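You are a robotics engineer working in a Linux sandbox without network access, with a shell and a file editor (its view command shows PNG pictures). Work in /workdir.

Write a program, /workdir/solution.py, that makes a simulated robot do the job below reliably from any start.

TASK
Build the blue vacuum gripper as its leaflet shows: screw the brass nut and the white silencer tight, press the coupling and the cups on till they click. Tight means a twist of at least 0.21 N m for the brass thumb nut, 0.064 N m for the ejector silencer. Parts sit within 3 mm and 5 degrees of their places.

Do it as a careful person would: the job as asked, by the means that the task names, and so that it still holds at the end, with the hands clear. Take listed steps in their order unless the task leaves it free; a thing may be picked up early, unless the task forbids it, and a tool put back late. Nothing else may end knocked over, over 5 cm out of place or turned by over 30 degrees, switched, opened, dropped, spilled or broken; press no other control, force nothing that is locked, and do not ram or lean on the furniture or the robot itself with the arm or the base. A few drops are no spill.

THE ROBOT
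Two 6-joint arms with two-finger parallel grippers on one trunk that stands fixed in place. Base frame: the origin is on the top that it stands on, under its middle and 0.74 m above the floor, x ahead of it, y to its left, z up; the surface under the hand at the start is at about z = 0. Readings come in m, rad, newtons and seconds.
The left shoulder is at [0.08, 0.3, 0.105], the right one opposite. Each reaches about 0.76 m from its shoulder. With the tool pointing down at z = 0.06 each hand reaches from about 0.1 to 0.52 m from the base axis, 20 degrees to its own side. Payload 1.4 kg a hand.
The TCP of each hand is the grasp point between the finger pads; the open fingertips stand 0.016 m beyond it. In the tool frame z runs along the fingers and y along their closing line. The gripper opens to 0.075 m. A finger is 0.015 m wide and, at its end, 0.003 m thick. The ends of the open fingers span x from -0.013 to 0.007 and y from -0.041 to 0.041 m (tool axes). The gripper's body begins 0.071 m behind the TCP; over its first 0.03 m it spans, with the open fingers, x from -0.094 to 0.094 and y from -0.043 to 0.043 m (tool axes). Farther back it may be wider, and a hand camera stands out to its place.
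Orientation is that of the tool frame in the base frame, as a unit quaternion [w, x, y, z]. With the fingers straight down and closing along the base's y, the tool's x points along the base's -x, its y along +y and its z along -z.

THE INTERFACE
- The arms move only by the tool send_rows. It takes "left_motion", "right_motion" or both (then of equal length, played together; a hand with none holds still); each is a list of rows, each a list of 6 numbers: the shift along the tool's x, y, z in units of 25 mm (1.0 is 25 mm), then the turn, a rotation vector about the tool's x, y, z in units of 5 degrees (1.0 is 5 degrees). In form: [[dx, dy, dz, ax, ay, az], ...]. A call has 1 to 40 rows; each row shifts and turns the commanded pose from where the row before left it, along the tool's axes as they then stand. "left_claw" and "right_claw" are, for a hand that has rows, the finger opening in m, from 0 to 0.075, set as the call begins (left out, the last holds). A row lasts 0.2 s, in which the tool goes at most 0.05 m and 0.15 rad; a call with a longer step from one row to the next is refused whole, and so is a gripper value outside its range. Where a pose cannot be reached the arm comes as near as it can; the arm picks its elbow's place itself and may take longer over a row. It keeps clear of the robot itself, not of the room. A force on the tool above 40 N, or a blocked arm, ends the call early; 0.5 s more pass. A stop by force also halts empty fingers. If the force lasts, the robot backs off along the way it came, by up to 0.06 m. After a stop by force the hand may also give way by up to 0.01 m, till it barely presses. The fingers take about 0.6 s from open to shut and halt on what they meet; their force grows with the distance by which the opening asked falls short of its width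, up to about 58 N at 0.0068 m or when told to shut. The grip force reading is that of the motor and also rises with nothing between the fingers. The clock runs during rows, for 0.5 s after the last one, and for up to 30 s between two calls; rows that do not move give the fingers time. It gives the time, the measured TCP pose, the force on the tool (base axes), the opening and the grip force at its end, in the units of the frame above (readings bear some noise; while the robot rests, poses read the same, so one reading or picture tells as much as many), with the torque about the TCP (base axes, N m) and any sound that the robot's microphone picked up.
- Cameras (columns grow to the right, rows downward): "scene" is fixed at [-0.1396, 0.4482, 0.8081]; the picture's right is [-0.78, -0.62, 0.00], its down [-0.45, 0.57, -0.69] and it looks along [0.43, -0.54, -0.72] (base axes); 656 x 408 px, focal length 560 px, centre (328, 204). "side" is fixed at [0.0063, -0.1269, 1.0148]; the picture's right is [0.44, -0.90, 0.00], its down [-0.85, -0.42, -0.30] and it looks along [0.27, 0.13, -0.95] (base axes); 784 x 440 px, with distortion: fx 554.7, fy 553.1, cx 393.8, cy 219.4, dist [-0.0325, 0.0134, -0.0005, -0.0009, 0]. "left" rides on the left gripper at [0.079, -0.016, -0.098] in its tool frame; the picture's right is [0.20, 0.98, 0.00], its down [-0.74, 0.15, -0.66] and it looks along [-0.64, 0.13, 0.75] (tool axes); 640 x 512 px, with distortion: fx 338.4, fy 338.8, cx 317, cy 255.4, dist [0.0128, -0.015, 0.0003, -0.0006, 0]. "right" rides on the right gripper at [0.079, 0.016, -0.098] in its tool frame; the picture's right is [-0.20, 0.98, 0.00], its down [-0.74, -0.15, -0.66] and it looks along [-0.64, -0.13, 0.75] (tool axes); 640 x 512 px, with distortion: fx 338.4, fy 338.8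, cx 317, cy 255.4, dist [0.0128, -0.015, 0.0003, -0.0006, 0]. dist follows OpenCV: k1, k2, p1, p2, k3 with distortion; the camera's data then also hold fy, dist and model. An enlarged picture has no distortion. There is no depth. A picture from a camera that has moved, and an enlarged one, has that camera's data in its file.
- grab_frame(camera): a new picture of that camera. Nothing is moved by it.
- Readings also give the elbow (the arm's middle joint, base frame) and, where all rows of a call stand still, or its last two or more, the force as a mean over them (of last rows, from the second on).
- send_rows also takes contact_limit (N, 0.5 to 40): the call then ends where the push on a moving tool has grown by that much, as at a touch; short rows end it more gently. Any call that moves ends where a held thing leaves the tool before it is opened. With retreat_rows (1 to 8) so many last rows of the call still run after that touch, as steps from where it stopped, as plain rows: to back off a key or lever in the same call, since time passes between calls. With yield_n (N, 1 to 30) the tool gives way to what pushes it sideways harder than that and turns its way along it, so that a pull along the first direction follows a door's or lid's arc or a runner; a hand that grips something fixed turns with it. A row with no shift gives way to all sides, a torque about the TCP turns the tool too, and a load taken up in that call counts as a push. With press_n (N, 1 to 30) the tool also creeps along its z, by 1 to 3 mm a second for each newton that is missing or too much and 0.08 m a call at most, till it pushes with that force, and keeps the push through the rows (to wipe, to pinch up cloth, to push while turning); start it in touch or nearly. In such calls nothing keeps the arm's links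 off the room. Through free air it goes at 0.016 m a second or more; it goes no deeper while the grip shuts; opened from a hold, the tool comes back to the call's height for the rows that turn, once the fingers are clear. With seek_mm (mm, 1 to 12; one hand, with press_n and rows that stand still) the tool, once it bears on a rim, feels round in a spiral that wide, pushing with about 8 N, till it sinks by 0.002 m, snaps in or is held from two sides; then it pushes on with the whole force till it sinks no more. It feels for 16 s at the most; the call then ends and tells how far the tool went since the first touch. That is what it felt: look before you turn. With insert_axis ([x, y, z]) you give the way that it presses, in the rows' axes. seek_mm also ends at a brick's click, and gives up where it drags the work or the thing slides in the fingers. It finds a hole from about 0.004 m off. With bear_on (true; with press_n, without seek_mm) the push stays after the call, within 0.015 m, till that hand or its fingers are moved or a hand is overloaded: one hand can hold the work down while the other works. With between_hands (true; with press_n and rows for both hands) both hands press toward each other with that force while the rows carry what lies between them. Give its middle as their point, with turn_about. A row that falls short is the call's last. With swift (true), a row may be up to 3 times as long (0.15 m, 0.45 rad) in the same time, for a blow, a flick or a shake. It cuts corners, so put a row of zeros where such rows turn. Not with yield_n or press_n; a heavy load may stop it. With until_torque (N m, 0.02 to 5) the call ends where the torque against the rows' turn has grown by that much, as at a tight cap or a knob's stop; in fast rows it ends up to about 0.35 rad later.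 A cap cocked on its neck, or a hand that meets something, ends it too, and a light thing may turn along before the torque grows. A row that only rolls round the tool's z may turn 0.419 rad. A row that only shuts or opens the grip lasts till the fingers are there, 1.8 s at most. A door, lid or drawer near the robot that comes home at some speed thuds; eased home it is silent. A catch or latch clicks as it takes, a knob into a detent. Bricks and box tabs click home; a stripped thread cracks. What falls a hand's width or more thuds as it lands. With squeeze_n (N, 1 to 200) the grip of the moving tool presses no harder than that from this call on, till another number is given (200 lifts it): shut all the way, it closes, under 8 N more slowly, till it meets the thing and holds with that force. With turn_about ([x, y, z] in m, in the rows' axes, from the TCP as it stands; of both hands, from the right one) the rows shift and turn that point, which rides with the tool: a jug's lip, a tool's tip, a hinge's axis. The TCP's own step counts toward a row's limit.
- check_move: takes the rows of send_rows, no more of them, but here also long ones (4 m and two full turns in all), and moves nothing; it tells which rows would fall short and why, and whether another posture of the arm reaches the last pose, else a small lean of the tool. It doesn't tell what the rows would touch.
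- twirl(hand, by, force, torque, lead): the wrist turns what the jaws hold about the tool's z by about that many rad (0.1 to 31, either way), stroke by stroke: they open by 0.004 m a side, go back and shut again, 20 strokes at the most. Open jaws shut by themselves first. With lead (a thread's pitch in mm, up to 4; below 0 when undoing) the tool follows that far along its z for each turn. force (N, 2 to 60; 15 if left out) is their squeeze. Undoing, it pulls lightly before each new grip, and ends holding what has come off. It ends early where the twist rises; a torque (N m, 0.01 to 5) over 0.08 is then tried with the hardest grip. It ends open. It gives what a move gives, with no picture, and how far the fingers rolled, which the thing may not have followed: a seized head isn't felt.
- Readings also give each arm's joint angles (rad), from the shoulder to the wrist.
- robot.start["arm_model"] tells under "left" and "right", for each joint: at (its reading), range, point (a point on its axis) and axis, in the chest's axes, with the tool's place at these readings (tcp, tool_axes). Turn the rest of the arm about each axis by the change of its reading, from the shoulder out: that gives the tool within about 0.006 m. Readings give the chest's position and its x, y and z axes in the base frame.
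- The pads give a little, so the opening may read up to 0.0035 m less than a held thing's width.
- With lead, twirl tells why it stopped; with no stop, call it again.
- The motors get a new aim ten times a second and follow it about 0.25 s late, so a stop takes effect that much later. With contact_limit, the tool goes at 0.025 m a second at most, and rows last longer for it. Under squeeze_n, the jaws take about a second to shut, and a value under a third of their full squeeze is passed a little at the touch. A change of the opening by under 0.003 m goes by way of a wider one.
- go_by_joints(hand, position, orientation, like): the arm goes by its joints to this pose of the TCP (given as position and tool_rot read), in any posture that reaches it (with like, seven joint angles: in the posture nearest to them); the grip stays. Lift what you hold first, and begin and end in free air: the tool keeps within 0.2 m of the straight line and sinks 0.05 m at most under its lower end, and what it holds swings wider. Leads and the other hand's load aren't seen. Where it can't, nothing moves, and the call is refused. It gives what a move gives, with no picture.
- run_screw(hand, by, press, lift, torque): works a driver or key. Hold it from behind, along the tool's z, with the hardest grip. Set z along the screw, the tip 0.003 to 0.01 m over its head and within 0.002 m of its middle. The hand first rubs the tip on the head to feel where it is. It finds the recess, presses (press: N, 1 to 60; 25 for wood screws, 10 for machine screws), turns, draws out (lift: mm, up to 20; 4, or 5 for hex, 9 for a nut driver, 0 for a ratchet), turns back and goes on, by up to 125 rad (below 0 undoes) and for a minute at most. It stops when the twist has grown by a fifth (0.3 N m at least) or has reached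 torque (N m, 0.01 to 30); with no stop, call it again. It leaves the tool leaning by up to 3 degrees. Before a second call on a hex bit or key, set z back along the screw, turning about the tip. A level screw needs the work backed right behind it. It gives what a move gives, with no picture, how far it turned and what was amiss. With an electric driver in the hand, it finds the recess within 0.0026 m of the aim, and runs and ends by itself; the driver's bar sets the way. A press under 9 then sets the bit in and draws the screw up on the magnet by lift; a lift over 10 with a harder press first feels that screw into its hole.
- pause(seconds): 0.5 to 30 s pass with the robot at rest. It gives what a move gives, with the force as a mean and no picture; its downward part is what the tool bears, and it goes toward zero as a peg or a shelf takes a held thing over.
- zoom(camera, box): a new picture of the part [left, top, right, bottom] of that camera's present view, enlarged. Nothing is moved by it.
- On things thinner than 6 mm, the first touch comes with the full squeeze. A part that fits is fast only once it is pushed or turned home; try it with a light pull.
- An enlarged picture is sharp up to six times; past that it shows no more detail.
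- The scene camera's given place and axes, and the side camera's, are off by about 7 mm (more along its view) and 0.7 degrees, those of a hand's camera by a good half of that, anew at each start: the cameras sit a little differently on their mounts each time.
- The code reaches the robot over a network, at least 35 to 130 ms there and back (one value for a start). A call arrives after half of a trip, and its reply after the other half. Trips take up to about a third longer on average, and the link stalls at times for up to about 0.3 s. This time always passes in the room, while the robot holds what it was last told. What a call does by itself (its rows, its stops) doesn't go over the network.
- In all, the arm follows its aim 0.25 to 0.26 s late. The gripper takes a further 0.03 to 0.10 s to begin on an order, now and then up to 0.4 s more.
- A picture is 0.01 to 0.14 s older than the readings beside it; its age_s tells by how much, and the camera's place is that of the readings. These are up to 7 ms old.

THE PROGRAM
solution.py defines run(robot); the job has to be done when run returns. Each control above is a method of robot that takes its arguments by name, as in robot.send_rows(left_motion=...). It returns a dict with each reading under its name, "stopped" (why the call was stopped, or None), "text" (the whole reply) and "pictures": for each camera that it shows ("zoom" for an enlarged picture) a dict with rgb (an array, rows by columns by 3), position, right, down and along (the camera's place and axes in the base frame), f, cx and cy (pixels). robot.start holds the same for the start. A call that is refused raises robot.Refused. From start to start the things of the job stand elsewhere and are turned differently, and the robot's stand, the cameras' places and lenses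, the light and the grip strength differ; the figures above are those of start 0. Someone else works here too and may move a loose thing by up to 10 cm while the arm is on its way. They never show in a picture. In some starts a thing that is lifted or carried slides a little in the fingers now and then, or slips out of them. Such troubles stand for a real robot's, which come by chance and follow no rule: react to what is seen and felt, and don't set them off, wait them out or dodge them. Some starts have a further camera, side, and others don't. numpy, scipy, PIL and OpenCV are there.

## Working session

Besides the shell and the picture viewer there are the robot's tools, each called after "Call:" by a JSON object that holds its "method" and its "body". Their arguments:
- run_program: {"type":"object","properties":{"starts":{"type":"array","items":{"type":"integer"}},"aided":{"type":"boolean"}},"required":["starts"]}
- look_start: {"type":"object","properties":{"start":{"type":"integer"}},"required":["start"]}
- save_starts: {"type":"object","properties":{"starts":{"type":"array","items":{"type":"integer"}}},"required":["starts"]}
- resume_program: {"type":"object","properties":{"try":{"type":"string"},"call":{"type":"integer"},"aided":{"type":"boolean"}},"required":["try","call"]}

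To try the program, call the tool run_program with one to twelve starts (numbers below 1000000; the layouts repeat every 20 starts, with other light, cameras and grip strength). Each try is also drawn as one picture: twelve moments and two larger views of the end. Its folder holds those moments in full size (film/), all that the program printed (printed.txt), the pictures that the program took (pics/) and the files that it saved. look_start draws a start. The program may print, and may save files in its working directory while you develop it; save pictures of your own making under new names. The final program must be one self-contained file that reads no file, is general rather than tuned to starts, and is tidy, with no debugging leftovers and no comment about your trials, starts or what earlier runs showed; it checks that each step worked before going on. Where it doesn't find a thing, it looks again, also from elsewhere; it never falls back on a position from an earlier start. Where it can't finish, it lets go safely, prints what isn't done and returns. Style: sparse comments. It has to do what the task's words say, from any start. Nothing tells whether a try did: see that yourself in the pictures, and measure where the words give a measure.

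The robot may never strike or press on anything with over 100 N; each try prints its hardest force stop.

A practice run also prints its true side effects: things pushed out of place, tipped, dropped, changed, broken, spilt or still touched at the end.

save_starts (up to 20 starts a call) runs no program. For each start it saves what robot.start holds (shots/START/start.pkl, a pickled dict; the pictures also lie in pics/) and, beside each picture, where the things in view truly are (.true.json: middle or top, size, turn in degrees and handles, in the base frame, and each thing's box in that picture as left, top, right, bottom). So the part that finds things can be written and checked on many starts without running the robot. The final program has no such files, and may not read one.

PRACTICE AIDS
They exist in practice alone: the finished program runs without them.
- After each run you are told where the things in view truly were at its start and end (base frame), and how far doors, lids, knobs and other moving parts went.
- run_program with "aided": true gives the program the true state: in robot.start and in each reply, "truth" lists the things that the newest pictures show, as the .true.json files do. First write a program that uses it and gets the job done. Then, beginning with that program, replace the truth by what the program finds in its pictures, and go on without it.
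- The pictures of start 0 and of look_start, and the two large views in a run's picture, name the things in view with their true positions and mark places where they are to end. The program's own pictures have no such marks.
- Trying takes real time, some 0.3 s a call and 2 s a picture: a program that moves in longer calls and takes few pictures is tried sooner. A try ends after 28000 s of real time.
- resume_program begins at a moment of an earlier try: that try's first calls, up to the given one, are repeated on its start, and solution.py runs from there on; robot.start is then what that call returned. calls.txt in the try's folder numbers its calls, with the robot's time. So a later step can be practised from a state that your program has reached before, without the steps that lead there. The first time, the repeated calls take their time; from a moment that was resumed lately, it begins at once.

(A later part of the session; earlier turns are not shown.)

```bash
cd /workdir; grep -v '^  ' runs/018_start4/log.txt | grep -vE 'observe|seen-nom|\] body' | awk '/MARK plate/{f=1} f' | cut -c1-220
```

```text
[287 #118] MARK plate
[287 #118] PLAN plate direct [ 332.7 -426.7    5.5]mm right 5 tilt 0 None
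[297 #120] TROUBLE no free way for the right arm
[297 #120] MARK plate
[297 #120] PLAN plate direct [ 332.7 -426.7    5.5]mm right 5.3 tilt 0 None
[297 #120] TROUBLE no free way for the right arm
[297 #120] MARK plate
[297 #120] PLAN plate direct [ 332.7 -426.7    5.5]mm right 6.5 tilt 10 None
[304 #123] part plate [np.float64(0.89)] 208 [ 333.5 -427.7    1.9]mm [  0.8  -1.    0.9 -13.6  -0.1  -0.9]
[310 #126] in tool [-0.7 -0.1 -0.7  1.6 -1.4  1.1]
[313 #129] held plate [np.float64(0.8)] 174 [ 1.8  0.  17.6]mm [ 0.   0.  -0.4  1.6 -1.2  0.5] axis [-169.7    1.5]
[322 #133] held plate [np.float64(0.97)] 212 [ 1.8 -0.  17.6]mm [ 0.08 -0.06 -0.    0.47  1.4   0.77] axis [-171.1    1.8]
[322 #133] align plate [ 0.5 -0.5 35.1 -4.8 -1.7 -3.7]
[326 #135] held plate [np.float64(0.97)] 213 [ 1.8 -0.  17.6]mm [ 0.01 -0.   -0.01  0.08  0.08  0.09] axis [-171.2    1.9]
[326 #135] align plate [ 1.9 -0.6 33.7 -1.7 -5.7  0.2]
[329 #136] peck plate [-0.  0.  0.]mm miss [ 0.5 -0.3 23.2]mm F [-0.9  0.9 -1.6] 
[332 #137] peck plate [-0.  0.  0.]mm miss [-0.1 -0.1 18. ]mm F [1.  0.8 0.9] 
[335 #138] peck plate [-0.  0.  0.]mm miss [ 0.2 -0.2 12.1]mm F [-0.8 -0.2 -1.2] 
[337 #139] press 3 [-1.2  0.3  0.6]mm F [ 0.7 -1.2  0.4] 
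[341 #143] INSPECT plate [0.46 0.57 0.44 0.6  0.69 0.59 0.93 0.58] 156 height 0.241 was 0.629
[341 #143] MARK nut
[341 #143] PLAN nut direct [ 158.9 -135.5    7.5]mm right 6.7 tilt 0 None
[348 #147] part nut [np.float64(0.95), np.float64(0.6)] 104 [ 158.9 -135.7   -0.7]mm [-0.01 -0.17 -0.67 -0.79 -0.81 -0.  ]
[352 #149] in tool [ 0.2  0.1  2.2 -2.8  1.8 -1.5]
[355 #152] held nut [np.float64(0.91)] 75 [-0.9 -0.1 21.4]mm [-0.4 -0.1 -0.6 -1.   6.6  0. ] axis [-1.03 -1.  ]
[361 #156] held nut [np.float64(0.93)] 70 [-0.9 -0.1 21.4]mm [-0.  -0.  -0.  -0.6 -6.  -0. ] axis [ 5.  -1.6]
[361 #156] align nut [ 0.4 -3.  19.8  4.3  3.2 -8.5]
[364 #158] held nut [np.float64(0.92)] 69 [-1.  -0.1 21.4]mm [-0.07 -0.01  0.   -0.3  -0.85 -0.  ] axis [ 5.8 -1.9]
[364 #158] align nut [ 1.4 -0.9 15.7 -2.1  2.  -0.6]
[368 #159] peck nut [-0.  0.  0.]mm miss [ 2.3  1.6 11.3]mm F [0.6 0.6 5.7] 
[371 #160] peck nut [-0.  0.  0.]mm miss [-0.4  1.   7. ]mm F [1.2 1.  3.7] 
[371 #160] span -192 height 6.99
[378 #162] stroke 0 squeeze 21.4 h 6.33 twist 0.07 M [ -20. -100.   70.] F [27. 13. 29.] e [-5.9 -5.  14.2 -7.6 -3.3 15.5] w 28.6 23.9 
[382 #164] back 0.02
[382 #165] INSPECT nut [0.57 0.58 0.59 0.57 0.61 0.61 0.61 0.3 ] 67 height 5.98 was 6.33
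[392 #167] stroke 1 squeeze 21.4 h 5.31 twist 0.04 M [-110.   50.   40.] F [29. 28. 16.] e [-5.9 -1.3  8.2 -1.2  6.5  8.4] w 28.9 19.8 
[396 #169] back -0.02
[404 #171] stroke 2 squeeze 21.4 h 4.64 twist 0.09 M [   0. -130.   90.] F [20. 21. -2.] e [ -3.8 -13.2  10.   -6.7  -1.3  14.8] w 29.3 19 
[408 #173] back -0.08
[408 #174] INSPECT nut [0.57 0.56 0.54 0.55 0.7  0.72 0.69 0.28] 76 height 4.39 was 4.64
[417 #176] stroke 3 squeeze 21.4 h 3.72 twist 0.04 M [-40. -40.  40.] F [27. 19.  7.] e [-2.3 -8.7  3.1 -0.1 -2.1 19.3] w 28.5 20.7 
[422 #178] back -0.02
[430 #180] stroke 4 squeeze 21.4 h 3.05 twist 0.03 M [  10. -160.   30.] F [13. 20.  7.] e [ -2.6 -15.4   6.8  -5.5  10.4  16.2] w 29.4 20.2 
[435 #182] back -0.03
[435 #183] INSPECT nut [0.57 0.56 0.55 0.56 0.58 0.58 0.58 0.57] 63 height 3.85 was 3.05
[444 #185] stroke 5 squeeze 21.4 h 3.18 twist 0.07 M [  0. 170.  70.] F [53. 33. 12.] e [ -2.  -13.5   4.3  -2.1   4.1  12.1] w 28.7 20.3 
[448 #187] back 0.01
[456 #189] stroke 6 squeeze 21.4 h 2.52 twist 0.08 M [-120.  170.   80.] F [30. 16. 18.] e [-4.1 -7.3  3.1 -2.2  9.9  8.4] w 28.6 18.8 
[461 #191] back -0.02
[461 #192] INSPECT nut [0.6  0.6  0.69 0.64 0.64 0.63 0.63 0.47] 70 height 2.36 was 2.52
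[470 #194] stroke 7 squeeze 21.4 h 1.69 twist 0.06 M [ 20. -90.  60.] F [24. 19.  5.] e [ -3.3 -17.   12.6 -12.5   3.1  13.5] w 29 17.8 
[475 #196] back -0.01
[483 #198] stroke 8 squeeze 21.4 h 1.03 twist 0.09 M [-50. -70.  90.] F [25. 20. -3.] e [ -5.8 -13.6   8.4  -7.2  10.4  11. ] w 28.6 20.1 
[487 #200] back -0.03
[487 #201] INSPECT nut [0.59 0.6  0.57 0.61 0.67 0.66 0.66 0.65] 73 height 1.19 was 1.03
[497 #203] stroke 9 squeeze 21.4 h 0.526 twist 0.07 M [-160.  100.   70.] F [39. 22. 12.] e [-1.3 -8.4  1.2 -1.   4.7  9.9] w 28.9 19.1 
[501 #205] back -0.01
[501 #206] INSPECT nut [0.68 0.66 0.63 0.63] 74 height 1.52 was 0.526
[510 #208] stroke 10 squeeze 21.4 h 0.851 twist 0.05 M [-150.  210.   50.] F [31. 25.  2.] e [ -4.8 -13.1   5.7  -5.2  10.1   9.2] w 29 19.9 
[515 #210] back -0.04
[515 #211] INSPECT nut [0.56 0.55 0.56 0.55 0.67 0.67 0.67 0.19] 73 height -0.199 was 0.851
[526 #213] stroke 11 squeeze 21.4 h 0 twist 0.21 M [ 10. -10. 210.] F [30. 11. 20.] e [ -2.7 -10.8   7.1  -3.1  -0.8  25.7] w 28.4 21.1 
[531 #215] back -0.03
[531 #216] INSPECT nut [0.61 0.62 0.63 0.61 0.63 0.62 0.62 0.28] 69 height -0.836 was 0
[540 #218] stroke 12 squeeze 21.4 h 0 twist 0.2 M [ 10.  30. 200.] F [16. 11.  4.] e [ -5.3 -16.5  12.9  -8.5   2.6  23. ] w 28.7 17.4 
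[545 #220] back -0.04
[545 #221] INSPECT nut [0.61 0.59 0.61 0.6  0.65 0.66 0.67 0.27] 71 height -0.871 was 0
[555 #223] stroke 13 squeeze 21.4 h 0 twist 0.24 M [-70. 120. 240.] F [29.  7. 11.] e [ -3.7 -11.8   7.7  -4.3  -2.2  21.9] w 28.3 20.1 
[560 #225] back -0.02
[560 #226] INSPECT nut [0.61 0.61 0.6  0.61 0.81 0.81 0.81 0.21] 88 height -0.779 was 0
[570 #228] stroke 14 squeeze 21.4 h 0 twist 0.14 M [ 10. -60. 140.] F [36.  2.  4.] e [  1.9  -4.9   5.7   1.  -24.8  22.2] w 27.8 18.6 
[573 #230] back M [  0. -40.  30.] F [-20. -16.  -4.] e [ 4.  12.5 -9.1  8.2 -7.5 -7.3] w 43.9 0.1 
[575 #231] free M [-30.  40.  20.] F [38. 11. -2.] e [ -3.  -10.5   8.1  -6.6  -7.7   5.7] w 43.9 0 
[580 #233] shut 6 M [ 40. -30. -50.] F [-15.6  -8.7  -2.3] e [ 0.2  7.7 -4.1  1.3 -5.8 -1.7] w 28.9 6.4 
[582 #234] RAMP 6 M [-90.  40.  40.] F [34. 19. 15.] e [ -3.5 -11.4  10.6  -9.3   6.8  13.2] w 28.6 4.7 
[583 #235] rest 6 M [-100.   50.   30.] F [30.4 23.6 16.2] e [ -3.2 -11.3  10.4  -9.3   6.8  13.5] w 28.6 5.5 
[586 #237] back M [ 20. -50. -50.] F [-30. -12. -15.] e [ 4.2 11.8 -9.8  9.4  5.7 -5.5] w 43.8 0.1 
[588 #238] free M [-30.  20.  50.] F [38. 17.  5.] e [ -3.5 -13.    9.4  -7.4  -6.3   7. ] w 43.8 0.1 
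[592 #240] shut 10 M [ 120. -100.  -60.] F [-25.2 -11.3  -3.6] e [ 1.1  7.  -5.5  6.2  3.8 -5.8] w 28.7 11.4 
[594 #241] RAMP 10 M [-100.    0.   70.] F [28. 25. 12.] e [ -4.4 -14.3  12.2  -9.6  -8.3  16.7] w 28.9 7.4 
[595 #242] rest 10 M [-90. 110.  30.] F [31.4 18.4  8.4] e [ -4.5 -14.   11.8  -9.5  -8.3  16.6] w 28.9 7.6 
[598 #244] back M [-30. -90. -10.] F [-38. -15. -15.] e [ 4.3  8.1 -5.2  4.5 -5.1 -7. ] w 43.7 0 
[600 #245] free M [ 0.  0. 10.] F [27. 21. -1.] e [ -4.1 -13.   11.   -7.5   5.2   5.6] w 43.7 0.1 
[604 #247] shut 15 M [ 60. -30. -20.] F [-12.8  -9.9  -2.9] e [-0.6  6.  -1.1  2.9 -4.8 -1.1] w 28.7 14.8 
[606 #248] RAMP 15 M [-10.   0.  80.] F [24. 15. 18.] e [ -4.5 -15.7  19.8 -18.    1.2  21. ] w 28.5 11.9 
[607 #249] rest 15 M [-30.  40.  70.] F [19.2  7.6  7.7] e [ -4.5 -15.7  19.8 -18.    1.2  21. ] w 28.5 11.2 
[610 #251] back M [-40. -40.   0.] F [-35.  -8. -10.] e [ 3.1  8.7 -5.1  5.3 -8.4 -6.7] w 43.9 0 
[612 #252] free M [-70.  60.  30.] F [50. 21. 20.] e [ -2.3 -10.2   6.4  -5.1  -6.5   7.5] w 43.9 0.2 
[616 #254] shut 22 M [ 110. -100.  -40.] F [-34.  -15.3  -4.4] e [ 3.4  4.9 -2.6  0.3 -0.5 -6.4] w 28.5 20.2 
[618 #255] RAMP 22 M [-180.  100.  180.] F [34. 26. 19.] e [ -4.7 -19.4  18.9 -15.5  -1.1  25.3] w 28.5 20.5 
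[619 #256] rest 22 M [-150.  140.  210.] F [33.1 23.5 10.2] e [ -4.7 -19.4  18.9 -15.5  -1.1  25.3] w 28.5 20.7 
[621 #258] back M [  0. -40. -10.] F [-18.  -7. -10.] e [ 3.8  8.5 -5.   4.7 -6.1 -5.9] w 43.6 0.1 
[623 #259] free M [30. 30. 50.] F [32. 21.  2.] e [ -3.3 -13.   11.   -8.9   4.7   6.5] w 43.6 0.1 
[627 #261] shut 30 M [ 130. -130.  -20.] F [-31.6 -14.9  -3.1] e [ 5.1  7.1 -7.3  6.8 -3.5 -6.5] w 28.4 26.3 
[628 #262] RAMP 30 M [  90. -150.   90.] F [23. 22. 11.] e [ -6.4 -13.4  11.3  -7.8  -0.7  24.7] w 28.2 26.7 
[630 #263] rest 30 M [ 20. -10. 170.] F [26.5 16.  10.3] e [ -7.  -14.6  13.   -9.8  -1.9  23. ] w 28.2 25.7 
[633 #265] back M [-20. -80. -30.] F [-22. -13.  -8.] e [  3.   11.3 -10.8   8.9  -7.7  -5.7] w 43.1 0 
[635 #266] free M [-20.  20. -20.] F [35.  1.  8.] e [ -3.7 -11.2   8.1  -7.   -7.5   4.9] w 43.1 0.1 
[638 #268] shut 42 M [-80.  20. -20.] F [-10.9  -7.9  -1.6] e [ 2.8  9.8 -7.8  6.7 -6.2  0.9] w 28.4 36.9 
[640 #269] RAMP 42 M [ 10.  10. 270.] F [27.  0. 22.] e [ -3.   -4.7   5.6   3.6 -15.1  41.7] w 28.8 40 
[641 #270] rest 42 M [-40. -30. 270.] F [26.6  4.7 25.3] e [ -2.7  -4.2   4.7   4.1 -15.1  39.2] w 28.8 39.7 
[644 #272] back M [-10. -70. -30.] F [-29. -28. -15.] e [ 4.1 10.4 -8.3  7.9 -7.1 -4.7] w 43.8 0.1 
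[646 #273] free M [-40.  60.  60.] F [26.  8. 15.] e [ -3.5 -10.2   6.   -4.2  -7.2   6.3] w 43.8 0 
[649 #275] shut 58 M [ 180. -110.  -90.] F [-17.8 -19.6  -3.7] e [ 4.2 10.  -5.8  5.7 -4.6 -6.3] w 28.7 55.1 
[651 #276] RAMP 58 M [-230.  350.  730.] F [59. 29. 24.] e [ -8.1 -12.3  19.2  -4.1 -11.9  83.2] w 28 54.9 
[652 #277] rest 58 M [  50. -220.  570.] F [35.  10.6 29. ] e [ -7.9 -14.3  21.1  -6.9 -11.6  78.9] w 28 54.6 
[655 #279] back M [-10. -30. -10.] F [-36. -24.  -6.] e [ 5.   9.2 -5.2  4.9 -7.3 -4.8] w 42.8 0.1 
[657 #280] free M [-50.  50.  30.] F [33. 14. 10.] e [ -3.9 -11.6   9.2  -7.8  -7.5   5.9] w 42.8 0 
[660 #282] shut 58 M [-240.  140.   40.] F [-12.2  -9.2  -0.2] e [ 2.3 10.  -5.1  3.1 -8.2 -3.9] w 28.6 54.8 
[662 #283] RAMP 58 M [  50. -170.  510.] F [34.  5. 22.] e [ -9.3 -15.2  19.8  -8.1 -17.8  73. ] w 28.2 55.4 
[663 #284] rest 58 M [ -20. -230.  500.] F [31.6 16.1 15. ] e [ -8.8  -7.1   9.2   1.4 -17.1  63.6] w 28.2 55.2 
[667 #288] INSPECT nut [0.64 0.64 0.64 0.41 0.61 0.61 0.61 0.43] 70 height -1.5 was 0
[667 #288] MARK silencer
[667 #288] PLAN silencer direct [309.  -24.2  14.5]mm right 5.3 tilt 0 None
[678 #292] part silencer [np.float64(0.92), np.float64(0.47)] 138 [308.4 -22.7   0.1]mm [-0.6  1.5  0.1  7.8  6.9 -0. ]
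[687 #295] in tool [ 0.7  1.3  0.5 -5.3  0.9 -0.7]
[690 #298] held silencer [np.float64(0.95)] 77 [ 0.7 -0.  28.3]mm [-0.6 -0.  -0.1 -4.8 -0.5  0. ] axis [-2.1 -4.8]
[696 #302] held silencer [np.float64(0.84)] 67 [ 0.9 -0.  28.3]mm [ 0.2 -0.  -0.1  0.1  2.4 -0. ] axis [-4.5 -4.7]
[696 #302] align silencer [-0.3  0.7 16.1 -0.9 -7.5 -4.4]
[700 #304] held silencer [np.float64(0.8)] 65 [ 0.9 -0.1 28.3]mm [ 0.  -0.   0.   0.3  2.1 -0. ] axis [-6.6 -4.3]
[700 #304] align silencer [ 0.2  0.8 13.3  4.2  2.2  3.1]
[704 #305] peck silencer [-0.  0.  0.]mm miss [1.2 0.4 6.4]mm F [0.  0.8 3. ] 
[706 #306] peck silencer [-0.  0.  0.]mm miss [-0.   0.7  5.9]mm F [0.8 0.5 3.2] 
[706 #306] span -192 height 5.94
[714 #308] stroke 0 squeeze 11.2 h 5.28 twist 0.06 M [  70. -140.   60.] F [13. -3. 22.] e [  0.1 -13.3  11.3  -5.7   5.6   8.4] w 16.3 12.5 
[718 #310] back -0.04
[718 #311] INSPECT silencer [0.82 0.42 0.81 0.35] 121 height 3.03 was 5.28
[728 #313] stroke 1 squeeze 11.2 h 2.37 twist 0.05 M [ 30. -80.  50.] F [11. -1. 19.] e [  4.1  -8.1  10.9 -12.7  -0.5  14.3] w 16.2 14.4 
[732 #315] back -0.02
[740 #317] stroke 2 squeeze 11.2 h 1.7 twist 0.02 M [  30. -120.   20.] F [26. -3. -3.] e [  4.6 -14.8   7.5  -9.5   1.8   9. ] w 17.2 14.3 
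[745 #319] back -0.04
[745 #320] INSPECT silencer [0.84 0.84 0.55 0.4 ] 124 height 1.67 was 1.7
[754 #322] stroke 3 squeeze 11.2 h 1 twist 0.03 M [ 30. -60.  30.] F [28. -3.  7.] e [  5.1 -15.8  11.2 -10.9   0.1  16.7] w 16.2 14.5 
[759 #324] back -0.02
[767 #326] stroke 4 squeeze 11.2 h 0.335 twist 0.06 M [-10. -90.  60.] F [36. -1.  1.] e [  5.6 -17.   12.2 -10.6   9.4  17.4] w 16.6 13.6 
[771 #328] back 0
[771 #329] INSPECT silencer [0.82 0.82 0.82 0.39] 122 height 0.35 was 0.335
[780 #331] stroke 5 squeeze 11.2 h 0 twist 0.1 M [  70. -130.  100.] F [ 33. -13.   5.] e [  7.1 -16.4  13.  -11.4   2.3  21.7] w 16.7 9.8 
[785 #333] back -0.06
[785 #334] INSPECT silencer [0.78 0.78 0.78 0.43] 116 height -0.043 was 0
[794 #336] stroke 6 squeeze 11.2 h 0 twist 0.03 M [ 50. -30.  30.] F [  1. -41.  -8.] e [ 16.4  -6.6   8.4 -20.8 -49.5  10.4] w 8.1 2.3 
[798 #338] back 0.02
[798 #339] INSPECT silencer [0.83 0.85 0.82 0.42] 124 height -0.119 was 0
[807 #341] stroke 7 squeeze 11.2 h 0 twist 0.12 M [ 120. -120.  120.] F [ 43. -11.   3.] e [ -3.8 -12.2   8.4  -8.4  -7.8  10.6] w 16.4 8.6 
[812 #343] back -0.01
[812 #344] INSPECT silencer [0.79 0.79 0.79 0.42] 117 height 0.0212 was 0
[821 #346] stroke 8 squeeze 11.2 h 0 twist 0.08 M [ 60. -40.  80.] F [32.  6. 13.] e [ 2.  -9.9  7.7 -8.2 -0.2 16.4] w 16.3 9.4 
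[824 #348] back M [-40. -60. -40.] F [-9.  1. -3.] e [ 5.8 11.5 -9.1  5.7 -6.5 -4.4] w 31.5 0 
[826 #349] free M [ 0. 30. 10.] F [17. -2.  0.] e [  2.8 -10.8   9.7  -7.1  -0.5   6.4] w 31.5 0.1 
[830 #351] shut 6 M [ 20. -40. -40.] F [-28.2  -6.2  -6.1] e [ 4.8  9.3 -6.2  5.1 -9.  -5.4] w 16.7 7 
[832 #352] RAMP 6 M [30. 30. 70.] F [28. -9.  9.] e [ 3.3 -8.8  5.6 -5.8 -5.4 15. ] w 16.5 7.2 
[833 #353] rest 6 M [40. 20. 60.] F [30.6 -7.7  5.6] e [ 3.2 -8.4  5.2 -5.8 -5.4 12.1] w 16.5 6.7 
[836 #355] back M [ 10. -10. -20.] F [-21. -12. -10.] e [ 4.   9.9 -7.9  5.3  2.7 -7.2] w 31.5 0 
[838 #356] free M [-40.   0.   0.] F [18. -1.  0.] e [ 2.9 -9.2  8.8 -5.3 -6.8  6.6] w 31.5 0.1 
[842 #358] shut 10 M [  30. -120.  -20.] F [-37.2  -6.4  -2.2] e [ 0.5  4.1  0.5  2.4 -4.  -4.2] w 16.4 12 
[843 #359] RAMP 10 M [ 60. -90.  20.] F [33. -1. 10.] e [ -1.2 -13.2   8.9  -7.8  -1.4  16.1] w 16.5 8.8 
[844 #360] rest 10 M [-10. -40.  80.] F [25.4 -2.   9.1] e [ -1.2 -13.2   8.9  -7.8  -1.4  16.1] w 16.5 9.3 
[848 #362] back M [-10.  30. -10.] F [-4. -8. 15.] e [ 4.5 10.1 -7.   7.4 -7.2 -6.8] w 31.3 0.1 
[849 #363] free M [-10.  10.  30.] F [ 32. -13.   1.] e [  3.7 -11.6   9.7  -6.6  -7.    7.4] w 31.3 0 
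[853 #365] shut 15 M [ 60. -50. -30.] F [-21.2  -6.4  -3.1] e [-0.2  3.6 -1.9  0.8 -7.3 -4.9] w 16.5 12.7 
[855 #366] RAMP 15 M [ 20. -20. 110.] F [14. -3. 12.] e [ -2.8 -14.5  10.9  -8.9 -10.   20.1] w 16.5 13.2 
[856 #367] rest 15 M [-20. -40. 110.] F [28.1 -3.4 11.7] e [ -2.9 -14.1  10.4  -8.9 -10.   17.2] w 16.5 13.3 
[859 #369] back M [-30.   0.  40.] F [-33. -11. -12.] e [ 4.5  9.9 -7.4  6.3 -6.7 -4.5] w 31.4 0 
[861 #370] free M [ 0. 60.  0.] F [17. -5. 13.] e [  1.2 -11.3  10.4  -7.2  -7.4   3.1] w 31.4 0 
[865 #372] shut 22 M [-10. -50. -60.] F [-16.   -5.7  -2.3] e [ 0.8  7.8 -5.8  3.9 -7.2 -2.2] w 16.1 18.7 
[867 #373] RAMP 22 M [  60. -130.  220.] F [22. -8.  3.] e [  1.4 -11.7   8.8  -7.7  -6.6  24.3] w 16.1 18.3 
[868 #374] rest 22 M [  10. -150.  110.] F [23.4 -8.1  7.6] e [  1.3 -11.2   8.4  -7.7  -6.6  21.4] w 16.1 19 
[871 #376] back M [ 30. -30. -40.] F [-29.  -4.  -5.] e [ 3.6 10.6 -8.1  5.7 -6.4 -5.4] w 31.2 0.1 
[873 #377] free M [50. 40. 40.] F [28. -1. 13.] e [ 2.7 -9.9  9.2 -6.8  0.8  6.3] w 31.2 0.1 
[876 #379] shut 30 M [ 10. -30.  20.] F [-13.4  -2.7  -0.9] e [ 3.9  8.9 -7.7  7.  -5.7 -6.2] w 15.9 27 
[878 #380] RAMP 30 M [-10. -10. 210.] F [17.  6.  0.] e [  3.3 -13.2   7.5  -4.8  -5.7  30.5] w 15.9 26.7 
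[879 #381] rest 30 M [ 0. 20. 60.] F [21.7 -1.3 10.6] e [  3.  -11.3   5.5  -4.8  -5.6  20.3] w 15.9 27.2 
[882 #383] back M [ 10. -20. -10.] F [-32.   2.  -8.] e [  4.9  11.1 -11.    7.   -5.8  -5.9] w 31.1 0.2 
[884 #384] free M [30.  0. 10.] F [39. -2. 10.] e [  4.  -11.8  11.   -6.2  -1.4   6.5] w 31.1 0 
[888 #386] shut 42 M [ 130. -130.  -80.] F [-35.1  -8.5  -2.1] e [ 2.2  3.4 -1.5  5.2 -2.8 -8. ] w 15.8 43.2 
[890 #387] RAMP 42 M [-20. 100. 330.] F [55. -2. 20.] e [ -3.7 -13.2  10.8  -5.3  -7.   36.2] w 16.2 44.4 
[891 #388] rest 42 M [  0.  40. 230.] F [26.6 -4.1 19. ] e [ -1.2 -14.8  10.9  -6.6  -6.7  31.7] w 16.2 43.4 
[894 #390] back M [ 30. -40. -10.] F [-21.  -1.  -9.] e [ 4.1 10.2 -8.9  8.  -6.3 -7.1] w 30.8 0 
[895 #391] free M [10. 60. 40.] F [30. -1.  5.] e [  3.  -12.9  11.   -6.6   3.2   6. ] w 30.8 0 
[899 #393] shut 58 M [ 70. -40.  10.] F [-14.7 -11.    2.9] e [ 5.5 10.9 -9.3  8.7 -5.6 -5.3] w 16 55.6 
[900 #394] RAMP 58 M [  0.  60. 330.] F [ 21. -12.   0.] e [ -1.6 -10.4  10.1  -6.3  -7.8  39.8] w 15.7 54.9 
[902 #395] rest 58 M [ 40.  50. 260.] F [ 25.3 -10.7  16.2] e [ -0.8 -10.5  10.1  -7.5  -6.2  33.4] w 15.7 54.7 
[905 #397] back M [-10. -30. -10.] F [-29.   9.  -9.] e [  4.5  12.2 -11.    9.2  -7.4  -6.7] w 30.8 0 
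[906 #398] free M [-80.  50.  70.] F [37. -2. 18.] e [  3.2 -10.6  10.1  -6.5  -7.7   5.7] w 30.8 0.1 
[910 #400] shut 58 M [  60. -170.  -30.] F [-37.6  -9.4  -2.7] e [ 3.2  4.1 -2.2 -1.6 -9.6 -4.3] w 15.9 55 
[911 #401] RAMP 58 M [ 20.  40. 320.] F [22.  1. 12.] e [ -0.9 -14.3  11.   -6.2 -11.1  39.1] w 15.9 55.3 
[913 #402] rest 58 M [ 20. -50. 190.] F [24.4 -6.7 11.1] e [  0.3 -14.1  10.7  -7.3  -9.5  31.7] w 15.9 54.8 
[916 #406] INSPECT silencer [0.74 0.75 0.75 0.34] 112 height -0.156 was 0
[916 #406] MARK coupling
[916 #406] PLAN coupling direct [440.1 -39.   11.9]mm right 4.5 tilt 0 None
[921 #409] part coupling [np.float64(0.84), np.float64(0.42)] 114 [438.  -37.5  -0.2]mm [-2.1  1.5 -0.2 -3.3  0.  -0. ]
[937 #414] in tool [ 0.5  1.7 -1.3 -4.9  1.6  3.6]
[940 #417] held coupling [np.float64(0.99)] 72 [ 2.   0.  20.4]mm [ 0.6  0.  -0.5 -1.2  2.3  0. ] axis [-3.9 -1.2]
[947 #420] held coupling [np.float64(0.97)] 71 [ 2.   0.  20.4]mm [ 0.  -0.   0.  -0.8 -2.8  0. ] axis [-1.1 -2. ]
[947 #420] align coupling [ 0.9 -0.7 15.7 -2.5 -1.2 -0.8]
[950 #422] held coupling [np.float64(1.0)] 73 [ 2.  -0.  20.4]mm [-0.06 -0.    0.02 -0.11 -1.38  0.  ] axis [ 0.2 -2.1]
[950 #422] align coupling [ 0.4 -0.1 14.9  0.5  0.5  0. ]
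[954 #423] peck coupling [0. 0. 0.]mm miss [-0.   1.   6.7]mm F [2.3 2.5 3. ] 
[956 #424] press 6 [0.  0.9 5.3]mm F [2.8 2.1 8.9] 
[957 #425] press 11 [0.1 1.  3.3]mm F [ 0.4 -0.1 11.2] 
[958 #426] press 15 [ 0.2  1.  -1.1]mm F [-1.9 -2.3 12.3] snap
[963 #430] INSPECT coupling [0.9  0.9  0.53 0.46] 122 height 0.522 was 0
[963 #430] MARK cup
[963 #430] PLAN cup direct [ 220.  -157.6   12. ]mm right 2.7 tilt 0 None
[969 #434] part cup [np.float64(0.94), np.float64(0.19)] 107 [ 220.5 -157.6    1.5]mm [ 0.5 -0.   1.5  6.9 -1.9  0. ]
[979 #437] in tool [ 0.7  0.2 -0.1  1.4  1.8  2.4]
[982 #440] held cup [np.float64(0.52), np.float64(0.52), np.float64(0.54), np.float64(0.62), np.float64(0.38)] 55 [ 1.1 -0.2 27.7]mm [-0.3 -0.2 -0.1 -0.4 -5.1 -0. ] axis [ 3.3 -0.4]
[991 #444] held cup [np.float64(0.49), np.float64(0.49), np.float64(0.36), np.float64(0.51), np.float64(0.35)] 43 [ 1.2 -0.3 27.9]mm [ 0.1 -0.1  0.2 -0.4  8.6  0. ] axis [-5.3 -0.8]
[991 #444] align cup [-0.2  0.5 17.5 -1.6  8.8 -3.5]
[999 #446] held cup [np.float64(0.51), np.float64(0.56), np.float64(0.35), np.float64(0.49), np.float64(0.35)] 46 [ 1.3 -0.4 28.1]mm [ 0.1 -0.   0.1  0.3 14.1 -0. ] axis [-19.4  -0.5]
[999 #446] align cup [-0.8  0.   9.9 -8.7 19.1  0.4]
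[1007 #447] peck cup [0. 0. 0.]mm miss [-0.5  0.3  1.5]mm F [0.4 0.2 1.1] 
[1009 #448] press 6 [-0.6  1.1 -0.1]mm F [2.6 0.3 7. ] snap
[1012 #452] INSPECT cup [0.71 0.76 0.71 0.18] 80 height -0.186 was 0
[1012 #452] MARK cup
[1012 #452] PLAN cup direct [ 453.5 -211.8   12. ]mm right 2.9 tilt 0 None
[1018 #455] part cup [np.float64(0.96), np.float64(0.25)] 109 [ 452.5 -210.4    0.4]mm [-1.   1.3  0.4  0.5  1.8  0. ]
[1028 #459] in tool [ 1.   0.   0.2 -2.   0.8  0.8]
[1031 #462] held cup [np.float64(0.65)] 57 [ 1.4 -0.1 28.2]mm [-0.1 -0.1 -0.1  2.2 -1.   0. ] axis [0.3 2.2]
[1037 #466] held cup [np.float64(0.69)] 61 [ 1.5 -0.1 28.2]mm [ 0.1 -0.   0.   2.8  0.8 -0. ] axis [-0.6  5. ]
[1037 #466] align cup [-0.6  0.1 16.6 -2.  -3.2  0.5]
[1040 #468] held cup [np.float64(0.69)] 61 [ 1.4 -0.2 28.3]mm [-0.1 -0.1  0.1  2.2 -0.6 -0. ] axis [0.1 7.2]
[1040 #468] align cup [ 0.7 -1.2 14.3 -1.  -2.9  1.7]
[1044 #469] peck cup [0. 0. 0.]mm miss [-0.6 -0.3  2.3]mm F [-500.  600.  100.]mm 
[1046 #470] press 6 [-0.2  0.6 -0.2]mm F [-0.3 -1.   6.2] snap
[1050 #474] INSPECT cup [0.64 0.65 0.64 0.19] 69 height -0.486 was 0
[1050 #474] MARK cup
[1050 #474] PLAN cup direct [ 436.7 -306.8   12. ]mm right 2.9 tilt 0 None
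[1055 #478] part cup [np.float64(0.96), np.float64(0.25)] 109 [ 436.2 -305.3    0.9]mm [-0.5  1.5  0.9 -2.3  2.4 -0. ]
[1062 #481] in tool [ 0.5  0.7 -0.8 -2.3 -1.9 -5.1]
[1065 #484] held cup [np.float64(0.62)] 56 [ 0.3 -0.1 26.8]mm [-0.88 -0.15 -0.37 -0.94 -0.24 -0.  ] axis [ 0.41 -0.94]
[1072 #488] held cup [np.float64(0.53), np.float64(0.49), np.float64(0.41), np.float64(0.41), np.float64(0.38)] 49 [ 0.2 -0.2 27.2]mm [-0.1 -0.1  0.4 -0.   5.5 -0. ] axis [-5.1 -1. ]
[1072 #488] align cup [-1.1 -0.2 16.3  4.6 -3.5 -6.4]
[1079 #490] held cup [np.float64(0.49), np.float64(0.56), np.float64(0.45), np.float64(0.36), np.float64(0.44)] 45 [ 0.1 -0.3 27.4]mm [-0.1 -0.1  0.2 -0.   2.   0. ] axis [-7.2 -1. ]
[1079 #490] align cup [ 1.1 -1.8 11.3 -5.8 -0.5  2.4]
[1088 #491] peck cup [0. 0. 0.]mm miss [2.1 1.  7.8]mm F [1.4 1.2 6.3] 
[1091 #492] peck cup [0. 0. 0.]mm miss [0.  0.4 1.1]mm F [2.5 2.1 2.5] 
[1092 #493] press 6 [ 0.3  0.4 -0.7]mm F [1.  0.  6.6] snap
[1096 #497] INSPECT cup [0.72 0.73 0.71 0.17] 81 height 0.229 was 0
[1096 #497] MARK cup
[1096 #497] PLAN cup direct [179.9 -27.   12. ]mm right 3 tilt 0 None
[1103 #501] part cup [np.float64(0.58), np.float64(0.19)] 65 [182.3 -27.9   2.1]mm [ 2.4 -0.9  2.1 -3.3  6.3  0. ]
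[1116 #504] in tool [-0.7  0.3 -2.2  1.2 -2.7  5.1]
[1119 #507] held cup [np.float64(0.98)] 87 [ 0.3  0.  25.5]mm [ 0.3  0.  -0.4 -1.1 -9.9 -0. ] axis [11.4 -1.1]
[1128 #511] held cup [np.float64(0.8)] 71 [ 0. -0. 26.]mm [-0.3 -0.1  0.4  0.6 -2.5  0. ] axis [13.9 -0.5]
[1128 #511] align cup [ 0.1 -0.7 16.6 -2.3 -5.9 -3.8]
[1132 #513] held cup [np.float64(0.82)] 73 [-0. -0. 26.]mm [-0.02  0.01  0.05  0.04  1.16  0.  ] axis [12.8 -0.5]
[1132 #513] align cup [-0.1 -0.2 12.5  1.7 -1.6 -1.1]
[1137 #514] peck cup [0. 0. 0.]mm miss [ 0.1 -0.4  1.6]mm F [0.9 0.2 1.5] 
[1138 #515] press 6 [ 0.2 -0.2 -0.8]mm F [2.6 0.7 7.6] snap
[1142 #519] INSPECT cup [0.76 0.77 0.76 0.13] 84 height -0.0305 was 0
[1148 #520] cpu 259
```

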